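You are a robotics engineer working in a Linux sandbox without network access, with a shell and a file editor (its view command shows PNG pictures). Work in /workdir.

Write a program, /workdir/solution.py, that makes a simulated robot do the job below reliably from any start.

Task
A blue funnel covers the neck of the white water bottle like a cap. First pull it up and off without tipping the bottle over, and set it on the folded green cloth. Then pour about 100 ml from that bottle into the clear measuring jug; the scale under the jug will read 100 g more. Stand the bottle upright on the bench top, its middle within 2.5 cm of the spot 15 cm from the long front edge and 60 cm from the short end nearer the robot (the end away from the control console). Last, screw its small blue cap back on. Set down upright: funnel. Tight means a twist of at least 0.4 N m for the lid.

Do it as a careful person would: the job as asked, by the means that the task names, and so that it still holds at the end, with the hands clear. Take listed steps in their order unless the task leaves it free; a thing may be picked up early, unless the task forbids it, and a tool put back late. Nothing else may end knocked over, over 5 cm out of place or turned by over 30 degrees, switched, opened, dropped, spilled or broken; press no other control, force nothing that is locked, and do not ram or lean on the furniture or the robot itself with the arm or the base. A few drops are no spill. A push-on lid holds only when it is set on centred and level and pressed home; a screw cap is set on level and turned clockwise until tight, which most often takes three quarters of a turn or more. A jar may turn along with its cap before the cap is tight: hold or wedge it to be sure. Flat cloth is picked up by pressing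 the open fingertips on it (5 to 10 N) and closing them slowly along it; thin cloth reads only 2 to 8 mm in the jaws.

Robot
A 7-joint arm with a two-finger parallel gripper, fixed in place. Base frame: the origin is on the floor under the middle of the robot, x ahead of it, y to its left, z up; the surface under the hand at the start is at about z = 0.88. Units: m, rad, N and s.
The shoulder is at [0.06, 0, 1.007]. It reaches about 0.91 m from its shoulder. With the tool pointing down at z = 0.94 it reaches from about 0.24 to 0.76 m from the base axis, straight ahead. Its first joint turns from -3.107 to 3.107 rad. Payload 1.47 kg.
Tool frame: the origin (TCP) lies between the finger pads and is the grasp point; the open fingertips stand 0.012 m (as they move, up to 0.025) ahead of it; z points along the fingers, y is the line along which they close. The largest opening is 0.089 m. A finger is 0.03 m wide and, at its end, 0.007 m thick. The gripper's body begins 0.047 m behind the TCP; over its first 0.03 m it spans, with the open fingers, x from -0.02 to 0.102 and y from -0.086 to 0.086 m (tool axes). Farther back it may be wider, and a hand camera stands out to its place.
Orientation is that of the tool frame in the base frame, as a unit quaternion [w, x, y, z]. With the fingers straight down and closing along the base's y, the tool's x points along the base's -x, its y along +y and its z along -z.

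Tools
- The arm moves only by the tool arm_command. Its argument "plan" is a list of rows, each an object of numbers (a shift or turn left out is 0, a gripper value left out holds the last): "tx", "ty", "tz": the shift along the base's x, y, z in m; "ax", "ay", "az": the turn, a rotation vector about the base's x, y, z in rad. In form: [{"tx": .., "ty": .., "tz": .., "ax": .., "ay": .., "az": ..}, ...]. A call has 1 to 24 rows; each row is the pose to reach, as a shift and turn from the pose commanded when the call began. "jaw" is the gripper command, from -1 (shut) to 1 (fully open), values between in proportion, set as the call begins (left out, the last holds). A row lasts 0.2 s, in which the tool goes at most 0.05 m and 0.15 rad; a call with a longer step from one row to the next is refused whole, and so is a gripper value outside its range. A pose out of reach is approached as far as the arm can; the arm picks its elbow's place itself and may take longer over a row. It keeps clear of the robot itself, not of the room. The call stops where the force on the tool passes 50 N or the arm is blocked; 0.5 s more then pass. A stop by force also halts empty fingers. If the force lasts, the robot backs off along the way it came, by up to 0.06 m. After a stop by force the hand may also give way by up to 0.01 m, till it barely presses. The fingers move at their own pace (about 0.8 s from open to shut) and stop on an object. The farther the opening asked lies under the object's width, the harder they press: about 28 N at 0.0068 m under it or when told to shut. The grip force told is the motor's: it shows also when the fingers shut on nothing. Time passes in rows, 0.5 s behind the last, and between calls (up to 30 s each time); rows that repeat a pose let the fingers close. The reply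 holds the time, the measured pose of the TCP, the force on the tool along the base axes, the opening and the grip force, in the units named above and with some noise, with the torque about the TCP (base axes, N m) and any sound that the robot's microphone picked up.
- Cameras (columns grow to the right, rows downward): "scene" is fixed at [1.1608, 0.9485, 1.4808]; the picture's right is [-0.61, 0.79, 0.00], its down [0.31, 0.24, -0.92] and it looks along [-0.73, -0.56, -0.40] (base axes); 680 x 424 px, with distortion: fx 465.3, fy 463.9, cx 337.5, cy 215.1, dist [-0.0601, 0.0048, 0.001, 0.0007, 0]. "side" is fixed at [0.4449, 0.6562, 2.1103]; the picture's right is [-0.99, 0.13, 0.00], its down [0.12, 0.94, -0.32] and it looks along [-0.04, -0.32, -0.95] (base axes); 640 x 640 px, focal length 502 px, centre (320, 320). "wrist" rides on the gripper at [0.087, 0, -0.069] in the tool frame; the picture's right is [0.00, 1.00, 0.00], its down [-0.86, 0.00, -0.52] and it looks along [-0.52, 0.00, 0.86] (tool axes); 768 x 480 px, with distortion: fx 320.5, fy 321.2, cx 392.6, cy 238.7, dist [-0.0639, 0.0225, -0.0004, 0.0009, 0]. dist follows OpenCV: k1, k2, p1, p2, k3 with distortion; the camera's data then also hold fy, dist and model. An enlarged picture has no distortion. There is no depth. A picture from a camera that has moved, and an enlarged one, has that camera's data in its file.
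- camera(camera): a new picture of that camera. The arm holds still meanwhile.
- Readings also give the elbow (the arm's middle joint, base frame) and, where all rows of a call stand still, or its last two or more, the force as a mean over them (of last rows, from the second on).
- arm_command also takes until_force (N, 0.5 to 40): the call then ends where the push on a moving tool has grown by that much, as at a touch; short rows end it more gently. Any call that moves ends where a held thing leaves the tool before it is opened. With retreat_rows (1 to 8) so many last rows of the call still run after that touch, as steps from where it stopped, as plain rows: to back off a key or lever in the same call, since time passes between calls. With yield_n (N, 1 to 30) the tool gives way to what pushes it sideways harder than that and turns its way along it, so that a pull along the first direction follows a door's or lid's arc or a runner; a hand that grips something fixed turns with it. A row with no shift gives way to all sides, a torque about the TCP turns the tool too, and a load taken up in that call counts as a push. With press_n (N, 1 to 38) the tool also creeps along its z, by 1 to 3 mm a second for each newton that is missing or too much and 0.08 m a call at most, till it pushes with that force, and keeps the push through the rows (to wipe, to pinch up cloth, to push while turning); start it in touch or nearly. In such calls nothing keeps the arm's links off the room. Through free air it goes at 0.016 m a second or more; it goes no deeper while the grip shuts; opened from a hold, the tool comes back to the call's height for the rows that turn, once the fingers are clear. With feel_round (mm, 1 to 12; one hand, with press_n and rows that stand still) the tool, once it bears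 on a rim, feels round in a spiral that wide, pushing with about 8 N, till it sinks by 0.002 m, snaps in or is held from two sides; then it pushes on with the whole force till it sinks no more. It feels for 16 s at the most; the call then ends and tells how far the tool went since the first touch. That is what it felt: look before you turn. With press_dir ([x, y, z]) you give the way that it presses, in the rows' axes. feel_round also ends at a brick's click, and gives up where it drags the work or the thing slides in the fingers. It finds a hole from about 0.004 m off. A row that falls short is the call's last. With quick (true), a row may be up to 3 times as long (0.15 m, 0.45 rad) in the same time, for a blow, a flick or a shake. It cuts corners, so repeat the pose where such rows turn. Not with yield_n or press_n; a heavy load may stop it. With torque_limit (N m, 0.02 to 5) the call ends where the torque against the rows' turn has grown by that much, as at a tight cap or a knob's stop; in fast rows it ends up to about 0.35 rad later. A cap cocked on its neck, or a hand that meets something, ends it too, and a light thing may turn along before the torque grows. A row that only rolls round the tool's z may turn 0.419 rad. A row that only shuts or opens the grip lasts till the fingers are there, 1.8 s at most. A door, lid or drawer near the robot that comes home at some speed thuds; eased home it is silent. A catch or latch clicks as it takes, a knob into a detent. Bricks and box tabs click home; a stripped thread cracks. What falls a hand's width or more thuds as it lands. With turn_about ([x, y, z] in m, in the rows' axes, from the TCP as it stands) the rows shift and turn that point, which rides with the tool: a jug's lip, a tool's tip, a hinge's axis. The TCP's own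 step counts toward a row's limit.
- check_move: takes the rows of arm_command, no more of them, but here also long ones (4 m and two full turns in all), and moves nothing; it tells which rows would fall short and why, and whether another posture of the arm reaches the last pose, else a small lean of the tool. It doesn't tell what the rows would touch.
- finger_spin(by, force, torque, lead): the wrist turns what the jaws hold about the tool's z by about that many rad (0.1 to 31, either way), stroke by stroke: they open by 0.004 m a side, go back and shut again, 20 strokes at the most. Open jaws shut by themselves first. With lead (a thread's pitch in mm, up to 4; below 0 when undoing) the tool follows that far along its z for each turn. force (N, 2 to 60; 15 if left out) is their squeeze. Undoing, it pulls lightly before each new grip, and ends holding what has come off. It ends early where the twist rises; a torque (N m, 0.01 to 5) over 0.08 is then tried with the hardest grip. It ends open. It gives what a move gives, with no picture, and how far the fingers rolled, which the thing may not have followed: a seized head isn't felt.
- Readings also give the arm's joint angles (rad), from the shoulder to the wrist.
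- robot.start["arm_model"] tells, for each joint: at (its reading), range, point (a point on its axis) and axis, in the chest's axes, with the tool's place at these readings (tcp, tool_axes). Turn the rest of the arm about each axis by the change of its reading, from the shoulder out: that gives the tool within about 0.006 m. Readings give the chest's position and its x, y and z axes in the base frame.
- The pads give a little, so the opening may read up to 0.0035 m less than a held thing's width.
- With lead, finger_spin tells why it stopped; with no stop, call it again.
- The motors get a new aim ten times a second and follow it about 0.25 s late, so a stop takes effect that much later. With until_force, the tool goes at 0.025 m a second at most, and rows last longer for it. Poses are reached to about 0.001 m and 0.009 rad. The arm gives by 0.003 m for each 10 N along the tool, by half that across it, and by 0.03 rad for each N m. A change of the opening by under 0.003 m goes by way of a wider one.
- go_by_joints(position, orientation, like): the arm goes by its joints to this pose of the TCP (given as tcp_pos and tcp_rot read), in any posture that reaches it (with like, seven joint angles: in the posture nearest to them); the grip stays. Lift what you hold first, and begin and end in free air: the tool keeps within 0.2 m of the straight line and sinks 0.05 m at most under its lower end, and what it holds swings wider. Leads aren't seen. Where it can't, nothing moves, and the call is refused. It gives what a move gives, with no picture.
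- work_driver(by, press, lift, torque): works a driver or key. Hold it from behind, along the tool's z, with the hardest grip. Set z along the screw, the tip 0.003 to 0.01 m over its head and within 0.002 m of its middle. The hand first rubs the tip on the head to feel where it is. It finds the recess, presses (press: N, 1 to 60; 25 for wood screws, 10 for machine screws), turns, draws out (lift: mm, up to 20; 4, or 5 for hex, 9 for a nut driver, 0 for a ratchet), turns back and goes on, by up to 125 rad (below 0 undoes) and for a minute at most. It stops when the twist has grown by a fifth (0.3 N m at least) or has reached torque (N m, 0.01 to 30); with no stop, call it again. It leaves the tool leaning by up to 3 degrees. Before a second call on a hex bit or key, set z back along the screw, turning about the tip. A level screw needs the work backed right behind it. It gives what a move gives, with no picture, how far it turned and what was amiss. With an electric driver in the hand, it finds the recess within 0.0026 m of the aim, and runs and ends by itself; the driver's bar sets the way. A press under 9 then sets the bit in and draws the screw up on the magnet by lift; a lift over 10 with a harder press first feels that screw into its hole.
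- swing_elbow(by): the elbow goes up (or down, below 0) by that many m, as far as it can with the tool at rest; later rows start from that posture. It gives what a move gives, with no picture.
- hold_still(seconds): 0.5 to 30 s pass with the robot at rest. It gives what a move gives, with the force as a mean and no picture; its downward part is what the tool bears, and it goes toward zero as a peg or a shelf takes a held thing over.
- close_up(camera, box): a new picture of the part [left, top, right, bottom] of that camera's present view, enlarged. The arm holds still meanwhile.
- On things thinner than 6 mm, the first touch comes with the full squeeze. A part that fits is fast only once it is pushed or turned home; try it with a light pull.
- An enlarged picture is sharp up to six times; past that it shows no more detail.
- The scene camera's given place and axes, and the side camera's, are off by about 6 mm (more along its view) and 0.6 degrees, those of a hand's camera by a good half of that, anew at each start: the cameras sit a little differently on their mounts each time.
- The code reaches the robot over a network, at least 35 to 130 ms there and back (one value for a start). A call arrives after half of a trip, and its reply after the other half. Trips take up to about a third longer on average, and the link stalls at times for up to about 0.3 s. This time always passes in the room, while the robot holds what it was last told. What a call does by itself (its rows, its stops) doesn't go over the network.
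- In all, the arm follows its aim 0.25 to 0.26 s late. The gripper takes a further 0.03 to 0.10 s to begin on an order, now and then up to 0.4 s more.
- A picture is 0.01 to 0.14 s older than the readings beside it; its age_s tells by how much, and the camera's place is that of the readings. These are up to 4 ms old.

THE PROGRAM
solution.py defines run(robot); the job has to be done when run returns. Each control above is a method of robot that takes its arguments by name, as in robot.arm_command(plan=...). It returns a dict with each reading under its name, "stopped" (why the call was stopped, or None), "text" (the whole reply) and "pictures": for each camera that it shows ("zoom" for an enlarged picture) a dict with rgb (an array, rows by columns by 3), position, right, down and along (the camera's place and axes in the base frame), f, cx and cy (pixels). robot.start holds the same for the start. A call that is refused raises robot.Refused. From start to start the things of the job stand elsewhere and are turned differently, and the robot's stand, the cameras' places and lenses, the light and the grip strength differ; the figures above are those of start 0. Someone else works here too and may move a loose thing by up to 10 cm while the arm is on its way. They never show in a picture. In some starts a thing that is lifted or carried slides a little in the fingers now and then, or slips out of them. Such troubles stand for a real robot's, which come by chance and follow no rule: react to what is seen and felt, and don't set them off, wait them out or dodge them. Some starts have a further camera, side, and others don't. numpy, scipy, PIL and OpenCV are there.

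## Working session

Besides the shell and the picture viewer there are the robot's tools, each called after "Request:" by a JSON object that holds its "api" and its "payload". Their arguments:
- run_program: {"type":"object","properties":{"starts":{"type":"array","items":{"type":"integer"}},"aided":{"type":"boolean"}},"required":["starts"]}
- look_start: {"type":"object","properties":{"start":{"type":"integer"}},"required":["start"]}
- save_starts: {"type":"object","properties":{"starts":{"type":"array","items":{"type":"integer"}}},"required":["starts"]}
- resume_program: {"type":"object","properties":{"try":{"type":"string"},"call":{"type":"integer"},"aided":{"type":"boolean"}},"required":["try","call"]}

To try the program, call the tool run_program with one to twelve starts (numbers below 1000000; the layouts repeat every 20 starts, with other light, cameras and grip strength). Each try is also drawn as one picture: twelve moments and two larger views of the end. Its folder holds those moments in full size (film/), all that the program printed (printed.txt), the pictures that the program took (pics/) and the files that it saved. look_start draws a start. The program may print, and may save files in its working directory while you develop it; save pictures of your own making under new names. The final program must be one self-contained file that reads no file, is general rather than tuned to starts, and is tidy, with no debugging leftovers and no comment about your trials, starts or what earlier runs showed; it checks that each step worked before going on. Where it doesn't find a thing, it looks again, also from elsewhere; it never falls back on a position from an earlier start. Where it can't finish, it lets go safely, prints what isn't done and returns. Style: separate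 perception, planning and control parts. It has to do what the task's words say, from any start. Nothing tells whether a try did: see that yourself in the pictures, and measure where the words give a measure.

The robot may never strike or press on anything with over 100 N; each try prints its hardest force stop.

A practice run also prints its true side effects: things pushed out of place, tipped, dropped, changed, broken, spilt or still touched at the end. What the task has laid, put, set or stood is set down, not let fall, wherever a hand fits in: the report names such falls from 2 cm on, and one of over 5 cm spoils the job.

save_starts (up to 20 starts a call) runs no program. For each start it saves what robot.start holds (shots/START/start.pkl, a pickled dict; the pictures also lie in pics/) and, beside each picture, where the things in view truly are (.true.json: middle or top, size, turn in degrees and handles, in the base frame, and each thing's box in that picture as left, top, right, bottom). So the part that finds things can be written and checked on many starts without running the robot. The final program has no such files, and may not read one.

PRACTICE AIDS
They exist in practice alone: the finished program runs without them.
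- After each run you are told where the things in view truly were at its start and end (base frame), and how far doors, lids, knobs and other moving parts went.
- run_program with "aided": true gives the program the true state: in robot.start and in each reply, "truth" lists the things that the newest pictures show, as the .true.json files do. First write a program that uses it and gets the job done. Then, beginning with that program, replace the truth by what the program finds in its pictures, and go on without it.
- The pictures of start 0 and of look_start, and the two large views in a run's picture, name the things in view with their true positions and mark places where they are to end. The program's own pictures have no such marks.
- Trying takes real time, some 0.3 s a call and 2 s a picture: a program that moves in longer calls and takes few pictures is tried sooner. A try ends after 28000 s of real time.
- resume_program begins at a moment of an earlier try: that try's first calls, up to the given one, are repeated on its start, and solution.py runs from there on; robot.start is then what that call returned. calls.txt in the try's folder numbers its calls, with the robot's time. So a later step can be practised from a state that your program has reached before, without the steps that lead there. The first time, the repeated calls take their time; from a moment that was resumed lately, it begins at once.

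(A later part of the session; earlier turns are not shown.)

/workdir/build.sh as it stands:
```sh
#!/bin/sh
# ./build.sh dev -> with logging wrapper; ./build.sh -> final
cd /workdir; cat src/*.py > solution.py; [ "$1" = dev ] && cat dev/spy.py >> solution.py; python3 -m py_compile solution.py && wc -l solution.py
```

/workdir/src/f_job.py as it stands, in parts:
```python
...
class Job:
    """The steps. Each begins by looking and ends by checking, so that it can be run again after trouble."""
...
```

```bash
cd /workdir && cat dev/spy.py && cat x.sh
```

```text
# ---------------------------------------------------------------- development wrapper
import time as _t, traceback as _tb, pickle as _pk
np.set_printoptions(precision=4,suppress=True,linewidth=220)
_log=open('log.txt','w',buffering=1); _n=[0]; _truth={}
def L(*a): print(*a,file=_log)
class _Spy:
    def __init__(s,r): s._r=r; s.start=r.start; s.Refused=r.Refused
    def __getattr__(s,name):
        f=getattr(s._r,name)
        def g(**k):
            try: r=f(**k)
            except Exception as e: L('  REFUSED',name,e); raise
            _n[0]+=1
            opt={a:b for a,b in k.items() if a not in('plan','position','orientation','like')}
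            if 'tcp_pos' in r:
                ex={a:b for a,b in r.items() if a not in('stopped','text','clock','tcp_pos','tcp_rot','ft_force','torque','gripper_width','grip_force','joint angles','elbow','chest position','chest axes','truth','pictures','mean force',"joints allow a turn about the tool's z of")}
                L(f' {_n[0]}',name[:5],len(k.get('plan',[])),opt or '',r['clock'],(r['stopped'] or '')[:48],r['tcp_pos'],'F',r.get('mean force',r['ft_force']),'T',r['torque'],'lean',np.round(np.degrees(pose_of(r)[1][:2,2]),1) if pose_of(r)[1][2,2]<-.98 else '','w',r['gripper_width'],'q',np.round(r['joint angles'],1),ex or '')
            elif name=='check_move': L(f' {_n[0]} check',r['text'][:150])
            else: L(f' {_n[0]}',name)
            for t in r.get('truth',[]):
                c=t.get('centre',t.get('top')); o=_truth.get(t['name'])
                if t['name'] in('funnel','lid','rinse water bottle','measuring jug','folded cleaning cloth') and (o is None or norm(np.subtract(c,o[0]))>.002 or abs(t.get('tilt',0)-o[1])>1):
                    _truth[t['name']]=(c,t.get('tilt',0)); L('     TRUTH',t['name'],c,'yaw',t.get('yaw'),'tilt',t.get('tilt'))
            return r
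        return g
def _wrap(name):
    f=globals()[name]
    def g(*a,**k):
        r=f(*a,**k); L('   >',name,r); return r
    globals()[name]=g
    for k,v in FINDERS.items():
        if v is f: FINDERS[k]=g
for _x in [x for x in globals() if x.startswith('find_') and x!='find_round']+['read_scale']: _wrap(_x)
def _wrapm(name):
    f=getattr(Job,name)
    def g(s,*a,**k):
        L('==',name,*[x for x in a if isinstance(x,str)])
        if name not in('search','enter','choose'): _save(s,name)
        try: r=f(s,*a,**k)
        except Trouble as e: L('!!',name,e); raise
        if isinstance(r,Way): L('   way',round(r.margin,2),np.round(r.first,1),(round(np.degrees(wrap(r.choice.toward-bearing(-r.choice.front)))),round(np.degrees(r.choice.azimuth-r.choice.toward))) if isinstance(r.choice,Pour) else '')
        return r
    setattr(Job,name,g)
for _x in 'survey move_funnel check_funnel pour_water pick_bottle tip_out stand_bottle shift_cap pick_cap set_cap_on screw_cap run_cap_down tighten_cap let_go search enter choose'.split():
    if hasattr(Job,_x): _wrapm(_x)
_meta=[]
_pinit=Picture.__init__
def _pi(s,data,readings,mount,balance=None):
    _pinit(s,data,readings,mount,balance)
    _meta.append((_n[0],{k:readings[k] for k in('tcp_pos','tcp_rot','gripper_width')},mount,s.balance)); _pk.dump(_meta,open('meta.pkl','wb'))
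Picture.__init__=_pi
def _save(s,name):
    d={k:v for k,v in vars(s).items() if k not in('robot','arm','eye','model','hold')}
    _pk.dump((d,s.eye.latest.mount,s.hold and vars(s.hold),s.robot.start.get('arm_model') and {k:s.robot.start[k] for k in('arm_model','chest position')}),open(f'state_{_n[0]}.pkl','wb'))
def _resumed(robot,start,state=None):
    st=_pk.load(open(f'/workdir/shots/{start%20}/start.pkl','rb'))
    class R: pass
    r=R(); r.start=st; job=Job(r); job.robot=job.arm.robot=job.eye.robot=robot
    job.arm.rest(.5)
    if state:
        d,m,h,am=_pk.load(open(state,'rb')); vars(job).update(d); job.eye.latest.mount[:]=m; job.hold=h and BottleHold(**h)
        if am: job.model=ArmModel(am)
    job.eye.look()
    return job
_run=run
def run(robot):
    t=_t.time()
    try: _run(_Spy(robot))
    except SystemExit: pass
    L('real',round(_t.time()-t))
#!/bin/sh
cd /workdir; cat src/*.py dev/spy.py dev/$1.py > solution.py; python3 -m py_compile solution.py
```

```bash
cd /workdir && python3 - <<'E'
p='src/f_job.py'
s=open(p).read()
old=s[s.index("def run(robot):"):]
new='''def succeeds(robot, what, action):
    try:
        action()
    except (Trouble, robot.Refused) as trouble:
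        print(f"Trouble as I tried to {what}: {trouble}")
        return False
    return True


def run(robot):
    job = Job(robot)
    steps = [("find the things", job.survey), ("set the funnel on the cloth", job.move_funnel),
             ("pour the water", job.pour_water), ("stand the bottle on its spot", job.stand_bottle),
             ("set the cap on", job.set_cap_on), ("screw the cap tight", job.screw_cap)]
    for number, (what, step) in enumerate(steps):
        for _ in range(4):
            if succeeds(robot, what, step):
                break
            succeeds(robot, "let go", job.let_go)
        else:
            print("Not done: " + "; ".join(what for what, _ in steps[number:]))
            return
    print("Done.")
'''
open(p,'w').write(s.replace(old,new))
E
./build.sh dev
```

```text
1734 solution.py
```

Request:
{"api": "run_program", "payload": {"starts": [101,102,104,105,106,107,108,109], "aided": true}}

```text
start 101: the program ran to its end; ended at 410 s after 308 calls; force stops 0; side effects: none; picture: runs/025_start101/film.png
truly, at the start (base frame, m): funnel middle [0.475, 0.268, 1.069], turned -52.0 degrees; folded cleaning cloth middle [0.476, 0.76, 0.89], turned 76.0 degrees; rinse water bottle middle [0.469, 0.276, 0.974], turned -52.0 degrees; measuring jug middle [0.488, -0.115, 0.97], turned -90.0 degrees; bench top top [0.55, 0.6, 0.88], turned -90.0 degrees
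truly, at the end (base frame, m): funnel middle [0.472, 0.743, 0.963], turned -79.0 degrees; folded cleaning cloth middle [0.476, 0.76, 0.89], turned 76.0 degrees; rinse water bottle middle [0.481, 0.242, 0.974], turned -85.0 degrees; measuring jug middle [0.488, -0.115, 0.97], turned -90.0 degrees; bench top top [0.55, 0.6, 0.88], turned -90.0 degrees; lid middle [0.481, 0.242, 1.064], turned -121.0 degrees; kitchen scale middle [0.47, -0.1, 0.889], turned -90.0 degrees; kitchen scale tare button middle [0.384, -0.155, 0.899], slid to -0.0 (shut 0.0, open 0.002)
truly, parts that move: seal test button slides from 0 (shut) to 4 (open) mm: -0 at the start, -0 to -0 on the way, -0 at the end; pressure plate slides from 0 (shut) to 52 (open) mm: 0 at the start, 0 to 0 on the way, 0 at the end; sealing screw turns from 0 (shut) to 1980 (open) degrees: 0 at the start, 0 to 0 on the way, 0 at the end; sealing pad slides from 0 (shut) to 4 (open) mm: -0 at the start, -0 to -0 on the way, -0 at the end; kitchen scale tare button slides from 0 (shut) to 2 (open) mm: -0 at the start, -0 to -0 on the way, -0 at the end
Done.

start 102: the program ran to its end; ended at 386 s after 248 calls; force stops 0; side effects: none; picture: runs/025_start102/film.png
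truly, at the start (base frame, m): funnel middle [0.54, 0.227, 1.069], turned 29.0 degrees; folded cleaning cloth middle [0.104, 0.607, 0.89], turned -136.0 degrees; rinse water bottle middle [0.532, 0.222, 0.974], turned 29.0 degrees; measuring jug middle [0.744, 0.017, 0.97], turned -45.0 degrees; bench top top [0.283, 0.566, 0.88], turned -45.0 degrees; lid middle [0.36, 0.318, 0.888], turned -45.0 degrees
truly, at the end (base frame, m): funnel middle [0.114, 0.611, 0.963], turned 33.0 degrees; folded cleaning cloth middle [0.104, 0.607, 0.89], turned -136.0 degrees; rinse water bottle middle [0.488, 0.263, 0.974], turned 9.0 degrees; measuring jug middle [0.744, 0.017, 0.97], turned -45.0 degrees; bench top top [0.283, 0.566, 0.88], turned -45.0 degrees; lid middle [0.488, 0.263, 1.064], turned -73.0 degrees
truly, parts that move: kitchen scale tare button slides from 0 (shut) to 2 (open) mm: -0 at the start, -0 to -0 on the way, -0 at the end; seal test button slides from 0 (shut) to 4 (open) mm: -0 at the start, -0 to -0 on the way, -0 at the end; pressure plate slides from 0 (shut) to 52 (open) mm: 0 at the start, 0 to 0 on the way, 0 at the end; sealing screw turns from 0 (shut) to 1980 (open) degrees: 0 at the start, 0 to 0 on the way, 0 at the end; sealing pad slides from 0 (shut) to 4 (open) mm: -0 at the start, -0 to -0 on the way, -0 at the end
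Done.

start 104: the program ran to its end; ended at 416 s after 321 calls; force stops 0; side effects: none; picture: runs/025_start104/film.png
truly, at the start (base frame, m): funnel middle [0.416, 0.004, 1.069], turned 175.0 degrees; folded cleaning cloth middle [0.591, 0.467, 0.89], turned -100.0 degrees; rinse water bottle middle [0.426, 0.003, 0.974], turned 175.0 degrees; measuring jug middle [0.438, -0.315, 0.97], turned -90.0 degrees; bench top top [0.5, 0.4, 0.88], turned -90.0 degrees; lid middle [0.38, 0.17, 0.888], turned -90.0 degrees; valve body middle [0.655, 0.04, 0.895], turned -73.0 degrees
truly, at the end (base frame, m): funnel middle [0.579, 0.465, 0.963], turned 176.0 degrees; folded cleaning cloth middle [0.591, 0.467, 0.89], turned -100.0 degrees; rinse water bottle middle [0.435, 0.042, 0.974], turned 131.0 degrees; measuring jug middle [0.438, -0.315, 0.97], turned -90.0 degrees; bench top top [0.5, 0.4, 0.88], turned -90.0 degrees; lid middle [0.435, 0.042, 1.064], turned -145.0 degrees
truly, parts that move: kitchen scale tare button slides from 0 (shut) to 2 (open) mm: -0 at the start, -0 to -0 on the way, -0 at the end; seal test button slides from 0 (shut) to 4 (open) mm: -0 at the start, -0 to -0 on the way, -0 at the end; sealing screw turns from 0 (shut) to 1980 (open) degrees: 0 at the start, 0 to 0 on the way, 0 at the end
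Done.

start 105: the program ran to its end; ended at 352 s after 229 calls; force stops 0; side effects: none; picture: runs/025_start105/film.png
truly, at the start (base frame, m): funnel middle [0.502, 0.037, 1.069], turned 40.0 degrees; folded cleaning cloth middle [0.557, 0.499, 0.89], turned -95.0 degrees; rinse water bottle middle [0.494, 0.031, 0.974], turned 40.0 degrees; measuring jug middle [0.488, -0.365, 0.97], turned -90.0 degrees; bench top top [0.55, 0.35, 0.88], turned -90.0 degrees; lid middle [0.43, 0.12, 0.888], turned -90.0 degrees
truly, at the end (base frame, m): funnel middle [0.557, 0.505, 0.963], turned 82.0 degrees; folded cleaning cloth middle [0.557, 0.499, 0.89], turned -95.0 degrees; rinse water bottle middle [0.48, -0.012, 0.974], turned -2.0 degrees; measuring jug middle [0.488, -0.365, 0.97], turned -90.0 degrees; bench top top [0.55, 0.35, 0.88], turned -90.0 degrees; lid middle [0.48, -0.012, 1.064], turned -131.0 degrees
truly, parts that move: seal test button slides from 0 (shut) to 4 (open) mm: -0 at the start, -0 to -0 on the way, -0 at the end; sealing screw turns from 0 (shut) to 1980 (open) degrees: 0 at the start, 0 to 0 on the way, 0 at the end; kitchen scale tare button slides from 0 (shut) to 2 (open) mm: -0 at the start, -0 to -0 on the way, -0 at the end
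Done.

start 106: the program ran to its end; ended at 386 s after 318 calls; force stops 0; side effects: none; picture: runs/025_start106/film.png
truly, at the start (base frame, m): funnel middle [0.511, 0.024, 1.069], turned 47.0 degrees; folded cleaning cloth middle [0.468, 0.674, 0.89], turned 139.0 degrees; rinse water bottle middle [0.504, 0.017, 0.974], turned 47.0 degrees; measuring jug middle [0.538, -0.165, 0.97], turned -90.0 degrees; bench top top [0.6, 0.55, 0.88], turned -90.0 degrees; lid middle [0.48, 0.32, 0.888], turned -90.0 degrees
truly, at the end (base frame, m): funnel middle [0.465, 0.68, 0.963], turned 103.0 degrees; folded cleaning cloth middle [0.468, 0.674, 0.89], turned 139.0 degrees; rinse water bottle middle [0.536, 0.192, 0.974], turned 39.0 degrees; measuring jug middle [0.538, -0.165, 0.97], turned -90.0 degrees; bench top top [0.6, 0.55, 0.88], turned -90.0 degrees; lid middle [0.536, 0.192, 1.064], turned -119.0 degrees; kitchen scale middle [0.52, -0.15, 0.889], turned -90.0 degrees; kitchen scale tare button middle [0.434, -0.205, 0.899], slid to -0.0 (shut 0.0, open 0.002)
truly, parts that move: kitchen scale tare button slides from 0 (shut) to 2 (open) mm: -0 at the start, -0 to -0 on the way, -0 at the end; seal test button slides from 0 (shut) to 4 (open) mm: -0 at the start, -0 to -0 on the way, -0 at the end; pressure plate slides from 0 (shut) to 52 (open) mm: 0 at the start, 0 to 0 on the way, 0 at the end; sealing pad slides from 0 (shut) to 4 (open) mm: -0 at the start, -0 to -0 on the way, -0 at the end; sealing screw turns from 0 (shut) to 1980 (open) degrees: 0 at the start, 0 to 0 on the way, 0 at the end
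Done.

start 107: the program ran to its end; ended at 359 s after 250 calls; force stops 0; side effects: none; picture: runs/025_start107/film.png
truly, at the start (base frame, m): funnel middle [0.422, 0.325, 1.069], turned 123.0 degrees; folded cleaning cloth middle [0.152, 0.658, 0.89], turned 9.0 degrees; rinse water bottle middle [0.428, 0.316, 0.974], turned 123.0 degrees; measuring jug middle [0.674, 0.088, 0.97], turned -45.0 degrees; bench top top [0.212, 0.636, 0.88], turned -45.0 degrees
truly, at the end (base frame, m): funnel middle [0.146, 0.658, 0.963], turned 158.0 degrees; folded cleaning cloth middle [0.152, 0.658, 0.89], turned 9.0 degrees; rinse water bottle middle [0.418, 0.337, 0.974], turned 70.0 degrees; measuring jug middle [0.674, 0.088, 0.97], turned -45.0 degrees; bench top top [0.212, 0.636, 0.88], turned -45.0 degrees; lid middle [0.418, 0.337, 1.064], turned -90.0 degrees
truly, parts that move: kitchen scale tare button slides from 0 (shut) to 2 (open) mm: -0 at the start, -0 to -0 on the way, -0 at the end; seal test button slides from 0 (shut) to 4 (open) mm: -0 at the start, -0 to -0 on the way, -0 at the end; pressure plate slides from 0 (shut) to 52 (open) mm: 0 at the start, 0 to 0 on the way, 0 at the end; sealing pad slides from 0 (shut) to 4 (open) mm: -0 at the start, -0 to -0 on the way, -0 at the end; sealing screw turns from 0 (shut) to 1980 (open) degrees: 0 at the start, 0 to 0 on the way, 0 at the end
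Trouble as I tried to stand the bottle on its spot: the bottle is not on its spot
Done.

start 108: the program crashed; ended at 309 s after 248 calls; force stops 0; side effects: none; picture: runs/025_start108/film.png
truly, at the start (base frame, m): funnel middle [0.461, 0.235, 1.069], turned -13.0 degrees; folded cleaning cloth middle [0.509, 0.646, 0.89], turned 117.0 degrees; rinse water bottle middle [0.451, 0.237, 0.974], turned -13.0 degrees; measuring jug middle [0.488, -0.165, 0.97], turned -90.0 degrees; bench top top [0.55, 0.55, 0.88], turned -90.0 degrees; kitchen scale tare button middle [0.384, -0.205, 0.899], slid to -0.0 (shut 0.0, open 0.002); kitchen scale middle [0.47, -0.15, 0.889], turned -90.0 degrees
truly, at the end (base frame, m): funnel middle [0.517, 0.636, 0.963], turned -14.0 degrees; folded cleaning cloth middle [0.509, 0.646, 0.89], turned 117.0 degrees; rinse water bottle middle [0.484, 0.193, 0.974], turned -18.0 degrees; measuring jug middle [0.488, -0.165, 0.97], turned -90.0 degrees; bench top top [0.55, 0.55, 0.88], turned -90.0 degrees; lid middle [0.43, 0.32, 0.888], turned -90.0 degrees; connector housing middle [0.698, 0.41, 0.891], turned -99.0 degrees; connector housing middle [0.698, 0.352, 0.891], turned -87.0 degrees; connector housing middle [0.748, 0.41, 0.891], turned -82.0 degrees; housing tray middle [0.75, 0.38, 0.902], turned -90.0 degrees
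truly, parts that move: kitchen scale tare button slides from 0 (shut) to 2 (open) mm: -0 at the start, -0 to -0 on the way, -0 at the end; seal test button slides from 0 (shut) to 4 (open) mm: -0 at the start, -0 to -0 on the way, -0 at the end; right press button slides from 0 (shut) to 4 (open) mm: -0 at the start, -0 to -0 on the way, -0 at the end
Trouble as I tried to set the cap on: no way found for the arm
Trouble as I tried to set the cap on: no way found for the arm
Traceback (most recent call last):
  File "solution.py", line 1732, in run
    try: _run(_Spy(robot))
         ~~~~^^^^^^^^^^^^^
  File "solution.py", line 1657, in run
    if succeeds(robot, what, step):
       ~~~~~~~~^^^^^^^^^^^^^^^^^^^
  File "solution.py", line 1643, in succeeds
    action()
    ~~~~~~^^
  File "solution.py", line 1703, in g
    try: r=f(s,*a,**k)
           ~^^^^^^^^^^
  File "solution.py", line 1555, in set_cap_on
    self.pick_cap()
    ~~~~~~~~~~~~~^^
  File "solution.py", line 1703, in g
    try: r=f(s,*a,**k)
           ~^^^^^^^^^^
  File "solution.py", line 1521, in pick_cap
    self.shift_cap()
    ~~~~~~~~~~~~~~^^
  File "solution.py", line 1703, in g
    try: r=f(s,*a,**k)
           ~^^^^^^^^^^
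  File "solution.py", line 1495, in shift_cap
    route = self.approach("cap", ways_to, 3)
  File "solution.py", line 1271, in approach
    way = self.enter(ways_to(planned))
                     ~~~~~~~^^^^^^^^^
  File "solution.py", line 1491, in ways_to
    options = cap_shift_options(self.model, foot, free_place(foot, taken, self.room()), self.safe_z)
                                                  ~~~~~~~~~~^^^^^^^^^^^^^^^^^^^^^^^^^^
  File "solution.py", line 985, in free_place
    return max((place for place in places if 0.04 < (place - room.corner) @ room.inward < 0.22), key=leeway)
ValueError: max() iterable argument is empty

start 109: the program ran to its end; ended at 425 s after 287 calls; force stops 0; side effects: none; picture: runs/025_start109/film.png
truly, at the start (base frame, m): funnel middle [0.405, 0.168, 1.069], turned 130.0 degrees; folded cleaning cloth middle [0.163, 0.602, 0.89], turned -50.0 degrees; rinse water bottle middle [0.411, 0.16, 0.974], turned 130.0 degrees; measuring jug middle [0.674, -0.054, 0.97], turned -45.0 degrees; bench top top [0.212, 0.495, 0.88], turned -45.0 degrees; lid middle [0.29, 0.248, 0.888], turned -45.0 degrees
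truly, at the end (base frame, m): funnel middle [0.153, 0.599, 0.963], turned 151.0 degrees; folded cleaning cloth middle [0.163, 0.602, 0.89], turned -50.0 degrees; rinse water bottle middle [0.42, 0.185, 0.974], turned 100.0 degrees; measuring jug middle [0.674, -0.054, 0.97], turned -45.0 degrees; bench top top [0.212, 0.495, 0.88], turned -45.0 degrees; lid middle [0.42, 0.185, 1.064], turned -76.0 degrees
truly, parts that move: seal test button slides from 0 (shut) to 4 (open) mm: -0 at the start, -0 to -0 on the way, -0 at the end; sealing screw turns from 0 (shut) to 1980 (open) degrees: 0 at the start, 0 to 0 on the way, 0 at the end; kitchen scale tare button slides from 0 (shut) to 2 (open) mm: -0 at the start, -0 to -0 on the way, -0 at the end
Trouble as I tried to pour the water: a move did not arrive (stopped in row 7: the held thing left the tool; the commanded pose is now the measured one)
Done.
```

```bash
cd /workdir && for s in 101 102 104 105 106 107 108 109; do echo "--- $s"; f=runs/025_start$s/log.txt; grep -E '^!!|^real' $f | cut -c1-200; echo scale $(grep read_scale $f | awk '{print $3}' | tr '\n' ' '); grep -E "torque_limit" $f | cut -c1-150; done
```

```text
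--- 101
real 1588
scale 160 160 160 160 160 160 160 160 160 160 160 166 187 206 225 242 255 261 256 256 256 256 256 256 256 256 256 256 256 256 256 256 256 256 256 256 256 256 256 256 256 256 256 257 257 259 261 265
 275 arm_c 21 {'press_n': 20.0, 'torque_limit': 0.14} 358.2 stopped in row 20: the torque grew by the amount [0.4812, 0.2408, 1.0822] F [-1.3, -0.5, 0
 299 arm_c 16 {'torque_limit': 0.45} 397.9 stopped in row 5: the torque grew by the amount  [0.4805, 0.2427, 1.0968] F [-1.3, -0.6, 3.1] T [0.01, 0.02
--- 102
real 1264
scale 160 160 160 160 160 160 160 160 160 160 160 166 193 209 229 242 253 260 257
 186 arm_c 21 {'press_n': 20.0, 'torque_limit': 0.14} 287.6 stopped in row 20: the torque grew by the amount [0.488, 0.2619, 1.0822] F [0.6, -0.5, 0.7
 212 arm_c 16 {'torque_limit': 0.45} 331.5  [0.4874, 0.2692, 1.0925] F [0.5, -0.3, 46.4] T [-0.01, -0.08, 0.35] lean [ 0.1 -0.1] w 0.0194 q [ 0.4  0.1
 240 arm_c 16 {'torque_limit': 0.45} 375.0 stopped in row 3: the torque grew by the amount  [0.4879, 0.2639, 1.0967] F [-0.5, 0.0, 3.9] T [0.02, -0.01
--- 104
real 1624
scale 160 160 160 160 160 160 160 160 160 160 160 160 174 198 216 233 247 254 258 259 260 256 256 256 256 256 256 256 256 256 256 256 256 256 256 256 256 256 256 256 256 256 256 256 257 257 259 260 261
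 282 arm_c 21 {'press_n': 20.0, 'torque_limit': 0.14} 361.9 stopped in row 21: the torque grew by the amount [0.4365, 0.0434, 1.0819] F [-1.2, -0.2, 0
 308 arm_c 16 {'torque_limit': 0.45} 401.7 stopped in row 7: the torque grew by the amount  [0.4368, 0.0439, 1.0969] F [0.0, 0.5, 3.2] T [-0.04, 0.01,
--- 105
real 1232
scale 160 160 160 160 160 160 160 160 160 160 160 160 176 201 222 236 244 253 263 259
 194 arm_c 21 {'press_n': 20.0, 'torque_limit': 0.14} 297.6 stopped in row 21: the torque grew by the amount [0.4807, -0.0116, 1.0833] F [-1.6, -0.4, 
 220 arm_c 16 {'torque_limit': 0.45} 339.4 stopped in row 5: the torque grew by the amount  [0.4819, -0.0134, 1.0969] F [0.1, 1.3, 3.0] T [0.01, -0.02
--- 106
real 1595
scale 160 160 160 160 160 160 160 160 160 160 160 160 180 204 223 242 251 256 259 256 256 256 256 256 256 256 256 256 256 256 256 256 256 256 256 256 256 256 256 256 256 256 256 256 256 256 257 258 264 266
 286 arm_c 21 {'press_n': 20.0, 'torque_limit': 0.14} 338.3 stopped in row 20: the torque grew by the amount [0.5356, 0.1915, 1.0815] F [-0.3, -0.7, 0
 311 arm_c 16 {'torque_limit': 0.45} 376.8 stopped in row 5: the torque grew by the amount  [0.5365, 0.1948, 1.097] F [-0.9, -0.1, 2.2] T [0.0, 0.04, 
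--- 107
!! stand_bottle the bottle is not on its spot
real 1213
scale 160 160 160 160 160 160 160 160 160 160 160 170 201 218 232 242 251 257 260 260
 218 arm_c 21 {'press_n': 20.0, 'torque_limit': 0.14} 310.4 stopped in row 21: the torque grew by the amount [0.4176, 0.3357, 1.0819] F [-0.3, -0.7, 0
 243 arm_c 16 {'torque_limit': 0.45} 349.3 stopped in row 6: the torque grew by the amount  [0.4174, 0.3399, 1.097] F [-0.8, -0.5, 3.0] T [0.01, -0.02
--- 108
!! enter no way found for the arm
!! shift_cap no way found for the arm
!! pick_cap no way found for the arm
!! set_cap_on no way found for the arm
!! enter no way found for the arm
!! shift_cap no way found for the arm
!! pick_cap no way found for the arm
!! set_cap_on no way found for the arm
scale 160 160 160 160 160 160 160 160 160 160 162 167 173 189 206 221 236 250 259 254 254 254 254 254 254 254 254 254 254 254 254 254 254 254 254 254 254 254 255 255 260 261
--- 109
!! pick_bottle a move did not arrive (stopped in row 7: the held thing left the tool; the commanded pose is now the measured one)
!! pour_water a move did not arrive (stopped in row 7: the held thing left the tool; the commanded pose is now the measured one)
real 1297
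scale 160 160 160 160 160 160 160 160 160 160 160 160 173 194 213 229 242 252 261 258
 251 arm_c 21 {'press_n': 20.0, 'torque_limit': 0.14} 371.1 stopped in row 20: the torque grew by the amount [0.4201, 0.1845, 1.0819] F [-0.8, -0.3, -
 277 arm_c 16 {'torque_limit': 0.45} 412.0 stopped in row 5: the torque grew by the amount  [0.4229, 0.1835, 1.0966] F [-0.7, -0.7, 2.3] T [-0.01, 0.0
```

View /workdir/runs/025_start101/film.png

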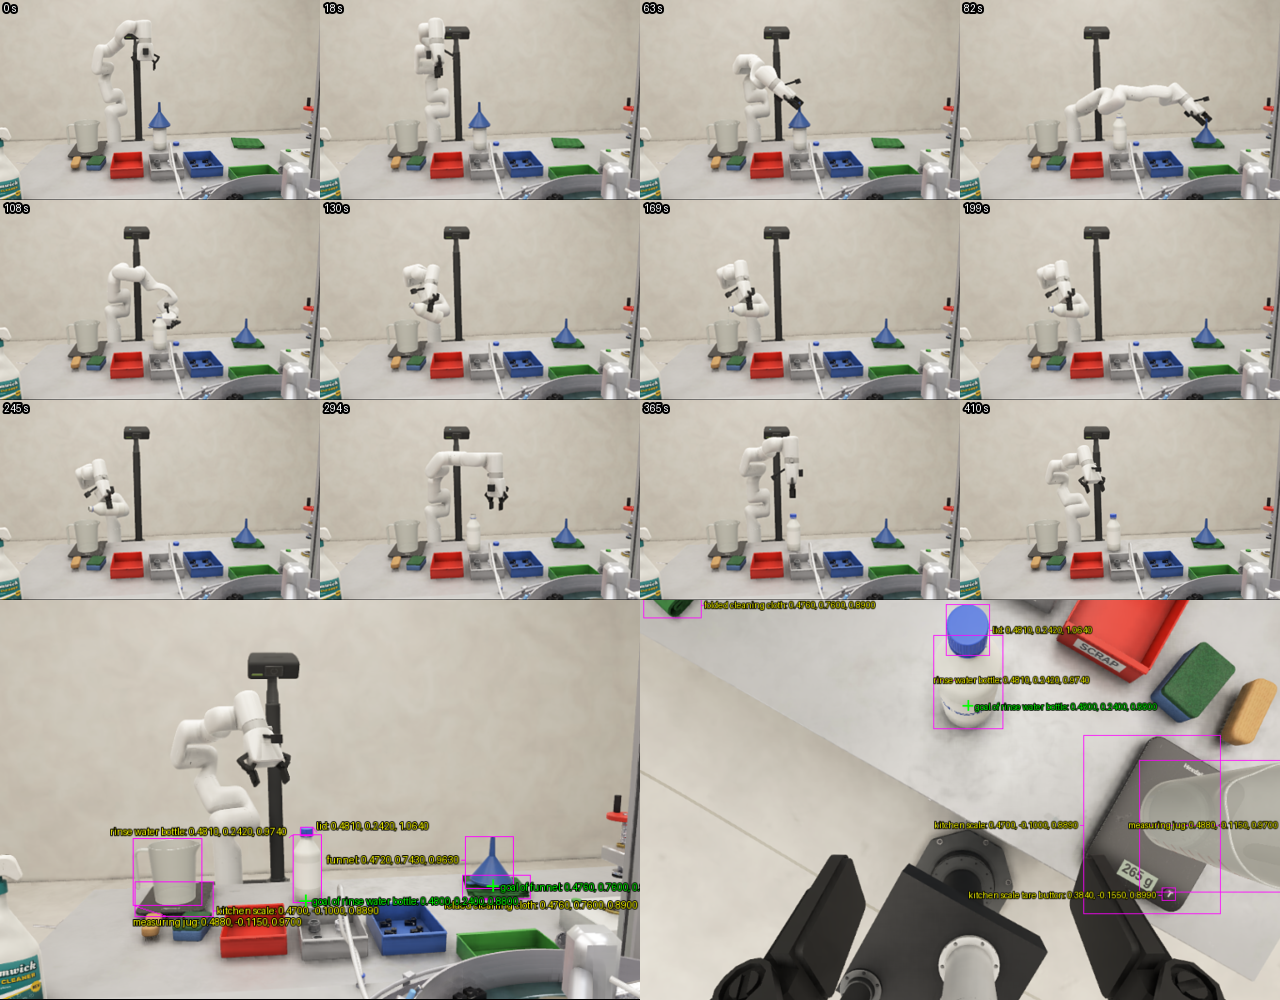

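```bash
cd /workdir && f=runs/025_start108/log.txt; n=$(grep -n '== set_cap_on' $f | head -1 | cut -d: -f1); tail -n +$n $f | cut -c1-170 | head -90; grep -n "find_cap " $f | head -3
```

```text
== set_cap_on
== search bottle
== enter
 205 go_by 0  242.9  [0.3264, 0.12, 1.1818] F [-0.6, 0.3, -0.1] T [0.0, 0.03, 0.03] lean  w 0.0889 q [ 0.4 -1.   0.   2.4  0.   1.3 -0. ] 
 206 hold_ 0 {'seconds': 0.5} 244.0  [0.3264, 0.1198, 1.1817] F [0.12, 0.17, 0.1] T [-0.02, -0.01, -0.02] lean  w 0.0889 q [ 0.4 -1.   0.   2.4  0.   1.3 -0. ] 
   way 2.71 [ 0.4 -1.   0.   2.4 -0.   1.3  0. ] 
 207 camera
   > find_bottle [0.4861 0.1916 0.88  ]
== pick_cap
 208 arm_c 3 {'jaw': 0.1910112359550562} 245.7  [0.3264, 0.1198, 1.1817] F [0.25, 0.08, -0.04] T [0.0, 0.02, -0.03] lean  w 0.0527 q [ 0.4 -1.   0.   2.4  0.   1.3 -0. ] 
== search cap
== enter
 209 go_by 0  247.6  [0.5292, 0.2511, 1.1822] F [-0.4, -0.5, 0.6] T [0.0, 0.03, 0.03] lean  w 0.0527 q [ 0.4 -0.2  0.1  1.8  0.   1.  -0. ] 
 210 hold_ 0 {'seconds': 0.5} 248.7  [0.5292, 0.2509, 1.182] F [-0.07, -0.15, -0.03] T [0.0, -0.01, 0.0] lean  w 0.0527 q [ 0.4 -0.2  0.1  1.8  0.   1.  -0. ] 
   way 2.15 [ 0.5 -0.2  0.   1.8 -0.   1.   0. ] 
 211 camera
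   > find_cap [0.6819 0.3298 0.88  ]
== shift_cap
 212 arm_c 3 {'jaw': 0.1910112359550562} 251.1  [0.5292, 0.2509, 1.182] F [-0.18, 0.26, -0.05] T [0.01, 0.01, -0.01] lean  w 0.0527 q [ 0.4 -0.2  0.1  1.8  0.   1.  -0. ]
== enter
 213 go_by 0  255.9  [0.5562, 0.3683, 1.1824] F [-0.1, 0.0, -0.4] T [-0.01, 0.02, -0.02] lean  w 0.0527 q [-1.4 -0.3  2.1  1.4 -0.4  1.1  1.1] 
 214 hold_ 0 {'seconds': 0.5} 256.9  [0.556, 0.3683, 1.1825] F [0.2, 0.09, -0.03] T [0.01, 0.01, -0.05] lean  w 0.0527 q [-1.4 -0.3  2.1  1.4 -0.4  1.1  1.1] 
 215 check every row is in reach
   way 1.15 [-1.4 -0.3  2.1  1.4 -0.4  1.1  1.1] 
 216 camera
   > find_cap [ 0.7027 -0.064   0.88  ]
== enter
 217 go_by 0  263.7  [0.6097, -0.0552, 1.1816] F [-0.6, -0.4, 1.3] T [0.0, 0.01, 0.0] lean  w 0.0527 q [ 0.5 -0.2 -0.6  1.8 -0.1  1.   0.1] 
 218 hold_ 0 {'seconds': 0.5} 264.8  [0.6096, -0.0549, 1.1817] F [0.27, -0.03, -0.05] T [0.01, -0.03, -0.02] lean  w 0.0527 q [ 0.5 -0.2 -0.6  1.8 -0.1  1.   0.1] 
 219 check every row is in reach
   way 0.53 [ 0.6 -0.1 -0.6  1.8 -0.1  1.   0.1] 
 220 camera
   > find_cap [0.6756 0.429  0.88  ]
== enter
 221 go_by 0  269.2  [0.5457, 0.4519, 1.1826] F [0.0, 0.2, 0.1] T [0.0, -0.01, 0.01] lean  w 0.0527 q [ 0.9  0.4  0.1  1.2 -0.8  1.3  1.3] 
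 222 hold_ 0 {'seconds': 0.5} 270.2  [0.5459, 0.4521, 1.1822] F [-0.13, 0.3, 0.3] T [0.02, -0.02, 0.01] lean  w 0.0527 q [ 0.9  0.4  0.1  1.2 -0.8  1.3  1.3] 
 223 check every row is in reach
   way 1.3 [ 0.9  0.4  0.1  1.2 -0.8  1.3  1.3] 
 224 camera
   > find_cap [0.5486 0.6535 0.88  ]
== enter
!! enter no way found for the arm
!! shift_cap no way found for the arm
!! pick_cap no way found for the arm
!! set_cap_on no way found for the arm
== let_go
 225 arm_c 3 {'jaw': 1.0} 274.4  [0.5459, 0.4521, 1.1822] F [-0.24, -0.18, -0.19] T [0.0, -0.01, -0.03] lean  w 0.0888 q [ 0.9  0.4  0.1  1.2 -0.8  1.3  1.3] 
 226 arm_c 3 {'jaw': 1.0} 275.6  [0.5459, 0.4521, 1.1822] F [0.28, 0.22, -0.14] T [0.01, -0.02, 0.01] lean  w 0.0888 q [ 0.9  0.4  0.1  1.2 -0.8  1.3  1.3] 
== set_cap_on
== search bottle
== enter
 227 go_by 0  278.0  [0.3272, 0.1199, 1.1819] F [0.1, 0.6, 0.1] T [-0.01, 0.0, -0.04] lean  w 0.0888 q [ 0.4 -1.   0.   2.4  0.   1.2 -0. ] 
 228 hold_ 0 {'seconds': 0.5} 279.0  [0.3273, 0.12, 1.1819] F [-0.09, 0.18, -0.2] T [-0.02, 0.03, 0.03] lean  w 0.0888 q [ 0.4 -1.   0.   2.4  0.   1.2 -0. ] 
   way 2.71 [ 0.4 -1.   0.   2.4 -0.   1.3  0. ] 
 229 camera
   > find_bottle [0.486  0.1915 0.88  ]
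== pick_cap
 230 arm_c 3 {'jaw': 0.1910112359550562} 280.8  [0.3273, 0.12, 1.1819] F [-0.05, 0.08, -0.02] T [0.02, 0.01, 0.05] lean  w 0.0527 q [ 0.4 -1.   0.   2.4  0.   1.2 -0. ] 
== search cap
== enter
 231 go_by 0  283.0  [0.4437, 0.5148, 1.1815] F [-0.9, 0.2, -0.1] T [0.0, 0.0, 0.04] lean  w 0.0527 q [ 0.8  0.2  0.1  1.4 -0.   1.   0. ] 
 232 hold_ 0 {'seconds': 0.5} 284.1  [0.4439, 0.5142, 1.1817] F [-0.31, -0.03, -0.04] T [-0.04, 0.0, 0.04] lean  w 0.0527 q [ 0.8  0.2  0.1  1.4 -0.   1.   0. ] 
   way 2.27 [ 0.9  0.2  0.   1.4 -0.   1.   0. ] 
 233 camera
   > find_cap [0.6837 0.4274 0.88  ]
== shift_cap
 234 arm_c 3 {'jaw': 0.1910112359550562} 286.4  [0.4439, 0.5142, 1.1816] F [-0.04, -0.15, 0.4] T [-0.03, 0.0, 0.0] lean  w 0.0527 q [ 0.8  0.2  0.1  1.4 -0.   1.   0. ] 
== enter
 235 go_by 0  289.8  [0.5538, 0.452, 1.1823] F [-0.6, -0.1, 0.4] T [-0.01, -0.01, -0.02] lean  w 0.0527 q [ 0.9  0.4  0.1  1.1 -0.8  1.3  1.3] 
 236 hold_ 0 {'seconds': 0.5} 290.8  [0.5538, 0.4518, 1.1818] F [0.2, 0.05, 0.07] T [-0.02, 0.02, 0.04] lean  w 0.0527 q [ 0.9  0.4  0.1  1.1 -0.8  1.3  1.3] 
 237 check every row is in reach
   way 1.3 [ 0.9  0.4  0.1  1.1 -0.8  1.3  1.3] 
 238 camera
   > find_cap [0.5481 0.6538 0.88  ]
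== enter
!! enter no way found for the arm
!! shift_cap no way found for the arm
!! pick_cap no way found for the arm
!! set_cap_on no way found for the arm
== let_go
 239 arm_c 3 {'jaw': 1.0} 294.9  [0.5538, 0.4518, 1.1818] F [0.14, 0.05, -0.04] T [0.01, 0.01, -0.03] lean  w 0.0888 q [ 0.9  0.4  0.1  1.1 -0.8  1.3  1.3] 
 240 arm_c 3 {'jaw': 1.0} 296.1  [0.5538, 0.4518, 1.1818] F [0.09, 0.39, -0.14] T [0.02, -0.04, 0.03] lean  w 0.0888 q [ 0.9  0.4  0.1  1.1 -0.8  1.3  1.3] 
== set_cap_on
== search bottle
== enter
 241 go_by 0  298.5  [0.3261, 0.1196, 1.1816] F [0.1, -0.9, 0.4] T [0.05, 0.01, -0.02] lean  w 0.0888 q [ 0.4 -1.   0.   2.4  0.   1.3 -0. ] 
 242 hold_ 0 {'seconds': 0.5} 299.6  [0.3265, 0.1198, 1.1819] F [-0.05, -0.02, 0.05] T [-0.02, 0.03, -0.02] lean  w 0.0888 q [ 0.4 -1.   0.   2.4  0.   1.3 -0. ] 
   way 2.71 [ 0.4 -1.   0.   2.4 -0.   1.3  0. ] 
 243 camera
   > find_bottle [0.4863 0.1916 0.88  ]
26:   > find_cap [0.6831 0.333  0.88  ]
351:   > find_cap [0.6819 0.3298 0.88  ]
360:   > find_cap [ 0.7027 -0.064   0.88  ]
```

```bash
cd /workdir && f=runs/025_start107/log.txt; n=$(grep -n '== stand_bottle' $f | head -1 | cut -d: -f1); tail -n +$n $f | cut -c1-190 | head -42; echo ------; f=runs/025_start109/log.txt; n=$(grep -n '== pick_bottle' $f | head -1 | cut -d: -f1); tail -n +$n $f | cut -c1-190 | head -60
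```

```text
== stand_bottle
== choose
 129 check every row is in reach
   way 1.94 [ 0.1 -0.8  0.   2.6  1.7  0.7 -1.9] 
 130 arm_c 17  179.0  [0.4183, 0.3283, 1.052] F [0.03, 0.1, -4.03] T [0.0, 0.01, -0.02] lean  w 0.0704 q [ 0.3 -0.  -0.1  2.3  1.5  1.4 -2.3] 
     TRUTH rinse water bottle [0.418, 0.33, 1.024] yaw 120.0 tilt 0
 131 camera
   > find_held_ring (array([ 0.052 ,  0.0013, -0.0071]), np.float64(0.025637711503623005))
 132 arm_c 4  180.5  [0.4162, 0.3385, 1.0184] F [0.38, 0.14, -3.47] T [-0.04, -0.01, 0.0] lean  w 0.0704 q [ 0.3  0.  -0.   2.4  1.6  1.4 -2.4] 
     TRUTH rinse water bottle [0.416, 0.341, 0.991] yaw 120.0 tilt 2
 133 arm_c 21 {'until_force': 5.0} 183.1 stopped in row 10: the force on the tool changed [0.4161, 0.3384, 1.0038] F [-0.4, -1.0, -3.5] T [-0.05, 0.01, 0.03] lean  w 0.0693 q [ 0.3  0.1 -0. 
     TRUTH rinse water bottle [0.416, 0.34, 0.975] yaw 115.0 tilt 3
 134 arm_c 3 {'jaw': 1.0} 184.5  [0.4161, 0.3384, 1.0038] F [0.12, 0.2, -0.28] T [-0.03, 0.0, 0.02] lean  w 0.089 q [ 0.3  0.1 -0.   2.4  1.6  1.4 -2.4] 
     TRUTH rinse water bottle [0.416, 0.345, 0.974] yaw 115.0 tilt 0
 135 arm_c 8  186.7  [0.427, 0.2649, 1.0104] F [-0.02, -0.37, -0.28] T [0.03, 0.01, -0.03] lean  w 0.089 q [ 0.2  0.1 -0.1  2.4  1.5  1.6 -2.4] 
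 136 arm_c 7  188.6  [0.4356, 0.2226, 1.2248] F [-0.36, 0.2, 0.58] T [0.0, 0.03, 0.01] lean  w 0.089 q [ 0.1 -0.2 -0.2  2.1  1.4  1.7 -1.9] 
 137 camera
   > find_bottle [0.415  0.3474 0.88  ]
!! stand_bottle the bottle is not on its spot
== let_go
 138 arm_c 3 {'jaw': 1.0} 189.9  [0.4357, 0.2226, 1.2244] F [0.32, 0.32, 0.21] T [-0.01, 0.02, -0.01] lean  w 0.089 q [ 0.1 -0.2 -0.2  2.1  1.4  1.7 -1.9] 
 139 arm_c 3 {'jaw': 1.0} 191.1  [0.4357, 0.2226, 1.2244] F [0.08, -0.06, -0.19] T [0.01, 0.03, -0.01] lean  w 0.089 q [ 0.1 -0.2 -0.2  2.1  1.4  1.7 -1.9] 
== stand_bottle
== search cap
== enter
 140 go_by 0  194.0  [0.2006, 0.2408, 1.1825] F [0.6, 0.3, -0.8] T [0.0, -0.02, 0.01] lean  w 0.089 q [ 1.  -1.   0.   2.4  0.   1.3 -0. ] 
 141 hold_ 0 {'seconds': 0.5} 195.1  [0.2007, 0.2407, 1.1824] F [0.11, -0.05, 0.07] T [0.02, -0.02, -0.01] lean  w 0.089 q [ 1.  -1.   0.   2.4  0.   1.3 -0. ] 
   way 2.77 [ 1.  -1.   0.   2.4  0.   1.3  0. ] 
 142 camera
   > find_cap [0.2889 0.3904 0.88  ]
== search bottle
== enter
 143 go_by 0  197.0  [0.2906, 0.2253, 1.1822] F [-0.9, 1.2, 0.4] T [0.01, 0.05, 0.02] lean  w 0.089 q [ 0.8 -0.9 -0.   2.3 -0.   1.2  0. ] 
 144 hold_ 0 {'seconds': 0.5} 198.0  [0.2901, 0.2255, 1.1821] F [0.31, 0.35, 0.01] T [0.0, -0.01, -0.01] lean  w 0.089 q [ 0.8 -0.9 -0.   2.3 -0.   1.2  0. ] 
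   way 2.58 [ 0.8 -0.9  0.   2.3  0.   1.2  0. ] 
 145 camera
   > find_bottle [0.4152 0.3457 0.88  ]
== pick_bottle
== enter
 146 go_by 0  201.3  [0.3037, 0.3671, 1.1897] F [0.4, 0.3, -0.8] T [-0.07, 0.0, -0.01] lean  w 0.089 q [ 0.9 -0.2  0.6  2.2 -1.3  1.6  2. ] 
 147 hold_ 0 {'seconds': 0.5} 202.4  [0.3038, 0.3668, 1.1897] F [0.1, 0.24, -0.02] T [0.02, -0.02, 0.01] lean  w 0.089 q [ 0.9 -0.2  0.6  2.2 -1.3  1.6  2. ] 
 148 check every row is in reach
------
== pick_bottle
== enter
 49 go_by 0  102.2  [0.3914, 0.047, 1.1896] F [0.3, -0.4, 0.1] T [0.0, 0.0, 0.03] lean  w 0.0888 q [-0.1 -0.5 -0.5  2.4  1.2  1.8 -2. ] 
 50 hold_ 0 {'seconds': 0.5} 103.3  [0.3912, 0.0468, 1.1899] F [0.06, 0.05, 0.2] T [0.03, 0.0, -0.02] lean  w 0.0888 q [-0.1 -0.5 -0.5  2.4  1.2  1.8 -2. ] 
 51 check every row is in reach
   way 1.35 [-0.1 -0.5 -0.5  2.4  1.2  1.8 -2. ] 
 52 camera
   > find_bottle [0.4133 0.1579 0.88  ]
 53 arm_c 5  105.1  [0.3921, 0.0461, 1.0979] F [0.08, 0.34, -0.44] T [-0.01, -0.02, -0.02] lean  w 0.0888 q [-0.1 -0.3 -0.5  2.5  1.1  1.7 -2.2] 
 54 camera
   > find_bottle [0.4131 0.158  0.88  ]
 55 arm_c 24 {'until_force': 2.5} 110.6  [0.3976, 0.0786, 0.986] F [0.4, 0.1, 0.7] T [-0.01, -0.01, 0.01] lean  w 0.0888 q [ 0.  -0.1 -0.5  2.6  1.2  1.7 -2.5] 
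 56 arm_c 4 {'until_force': 2.5} 112.0  [0.3991, 0.0811, 0.9777] F [0.02, -0.3, 0.03] T [-0.01, 0.03, 0.0] lean  w 0.0888 q [ 0.  -0.1 -0.5  2.6  1.2  1.7 -2.6] 
 57 camera
   > find_bottle [0.4128 0.1569 0.88  ]
 58 arm_c 17 {'until_force': 2.5} 116.2  [0.4108, 0.1527, 0.9708] F [0.22, -0.09, -0.22] T [0.0, 0.0, -0.01] lean  w 0.0888 q [ 0.1 -0.1 -0.4  2.7  1.4  1.5 -2.6] 
 59 arm_c 3 {'jaw': -1.0} 117.7  [0.4106, 0.1527, 0.9709] F [-0.36, 0.11, 0.04] T [-0.03, -0.05, 0.0] lean  w 0.0705 q [ 0.1 -0.1 -0.4  2.7  1.4  1.5 -2.6] 
 60 hold_ 0 {'seconds': 0.5} 118.8  [0.4106, 0.1527, 0.9709] F [-0.48, 0.09, 0.19] T [0.01, -0.07, -0.01] lean  w 0.0705 q [ 0.1 -0.1 -0.4  2.7  1.4  1.5 -2.6] 
 61 camera
   > find_held_ring (array([ 0.0802,  0.0022, -0.0011]), np.float64(0.03437280034446397))
 62 arm_c 3  120.2  [0.4086, 0.1514, 1.0012] F [-0.15, -0.03, -3.9] T [-0.03, 0.01, -0.05] lean  w 0.0705 q [ 0.1 -0.2 -0.4  2.7  1.4  1.5 -2.5] 
     TRUTH rinse water bottle [0.41, 0.159, 1.004] yaw 129.0 tilt 0
 63 camera
   > find_held_ring (array([ 0.0798,  0.0021, -0.001 ]), np.float64(0.030648701029493384))
 64 arm_c 7  122.4 stopped in row 7: the held thing left the tool;  [0.4105, 0.1544, 1.1447] F [-0.13, -0.63, 1.08] T [0.02, -0.04, -0.01] lean  w 0.0 q [ 0.1 -0.5 -0.3  2.5  1.4  1.4 -2. ] 
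     TRUTH rinse water bottle [0.419, 0.161, 0.974] yaw 123.0 tilt 0
!! pick_bottle a move did not arrive (stopped in row 7: the held thing left the tool; the commanded pose is now the measured one)
!! pour_water a move did not arrive (stopped in row 7: the held thing left the tool; the commanded pose is now the measured one)
== let_go
 65 arm_c 3 {'jaw': 1.0} 124.3  [0.4106, 0.1543, 1.1446] F [0.0, 0.07, 0.12] T [0.04, 0.02, -0.01] lean  w 0.0889 q [ 0.1 -0.5 -0.3  2.5  1.4  1.4 -2. ] 
 66 arm_c 4  125.7  [0.3954, 0.0768, 1.1517] F [0.4, 0.1, 0.6] T [0.01, 0.02, 0.03] lean  w 0.0889 q [ 0.  -0.5 -0.5  2.5  1.2  1.6 -2. ] 
 67 check every row is in reach
 68 arm_c 4  127.2  [0.3964, 0.0776, 1.1821] F [-0.15, 0.2, 0.46] T [0.01, 0.01, -0.01] lean  w 0.0889 q [ 0.  -0.5 -0.5  2.4  1.2  1.6 -1.9] 
 69 arm_c 3 {'jaw': 1.0} 128.3  [0.3964, 0.0776, 1.1818] F [0.18, 0.3, -0.06] T [0.02, -0.01, 0.01] lean  w 0.0889 q [ 0.  -0.5 -0.5  2.4  1.2  1.6 -1.9] 
== pour_water
== search jug on its scale
== enter
 70 go_by 0  131.3  [0.5444, -0.0366, 1.2509] F [0.4, 0.2, 0.8] T [0.0, 0.01, 0.0] lean  w 0.0889 q [-0.1 -0.3  0.   1.7  0.   1.2 -0. ] 
 71 hold_ 0 {'seconds': 0.5} 132.4  [0.5441, -0.0366, 1.2508] F [0.16, -0.24, 0.12] T [-0.02, 0.01, 0.03] lean  w 0.0889 q [-0.1 -0.3  0.   1.7  0.   1.2 -0. ] 
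   way 2.57 [-0.1 -0.3 -0.   1.7  0.   1.2  0. ] 
 72 camera
   > find_jug [ 0.6619 -0.0456  1.043 ]
 73 close_up
   > find_display (array([ 0.5903, -0.1199,  0.898 ]), np.float64(5.498669515630309))
   > read_scale 160
== search bottle
== enter
 74 go_by 0  136.8  [0.2532, 0.0863, 1.1823] F [-1.1, 0.6, 0.1] T [-0.01, 0.01, 0.0] lean  w 0.0889 q [-0.4 -0.8  0.2  2.  -2.7 -1.4  2.5] 
 75 hold_ 0 {'seconds': 0.5} 137.9  [0.2535, 0.0863, 1.1823] F [-0.17, 0.03, -0.03] T [0.01, -0.02, -0.03] lean  w 0.0889 q [-0.4 -0.8  0.2  2.  -2.7 -1.4  2.5] 
   way 3.01 [ 0.4 -1.2  0.   2.4 -0.   1.5  0. ] 
 76 camera
   > find_bottle [0.4206 0.1592 0.88  ]
== pick_bottle
== enter
 77 go_by 0  148.4  [0.3989, 0.0479, 1.1896] F [0.2, -0.5, -0.5] T [0.0, 0.01, 0.01] lean  w 0.0889 q [-0.1 -0.4 -0.5  2.3  1.2  1.8 -2. ] 
 78 hold_ 0 {'seconds': 0.5} 149.4  [0.3989, 0.0478, 1.1899] F [0.0, -0.11, -0.09] T [-0.01, -0.01, 0.0] lean  w 0.0889 q [-0.1 -0.4 -0.5  2.3  1.2  1.8 -2. ] 
 79 check every row is in reach
   way 1.34 [-0.1 -0.4 -0.5  2.3  1.2  1.8 -2. ] 
 80 camera
   > find_bottle [0.4204 0.1593 0.88  ]
```

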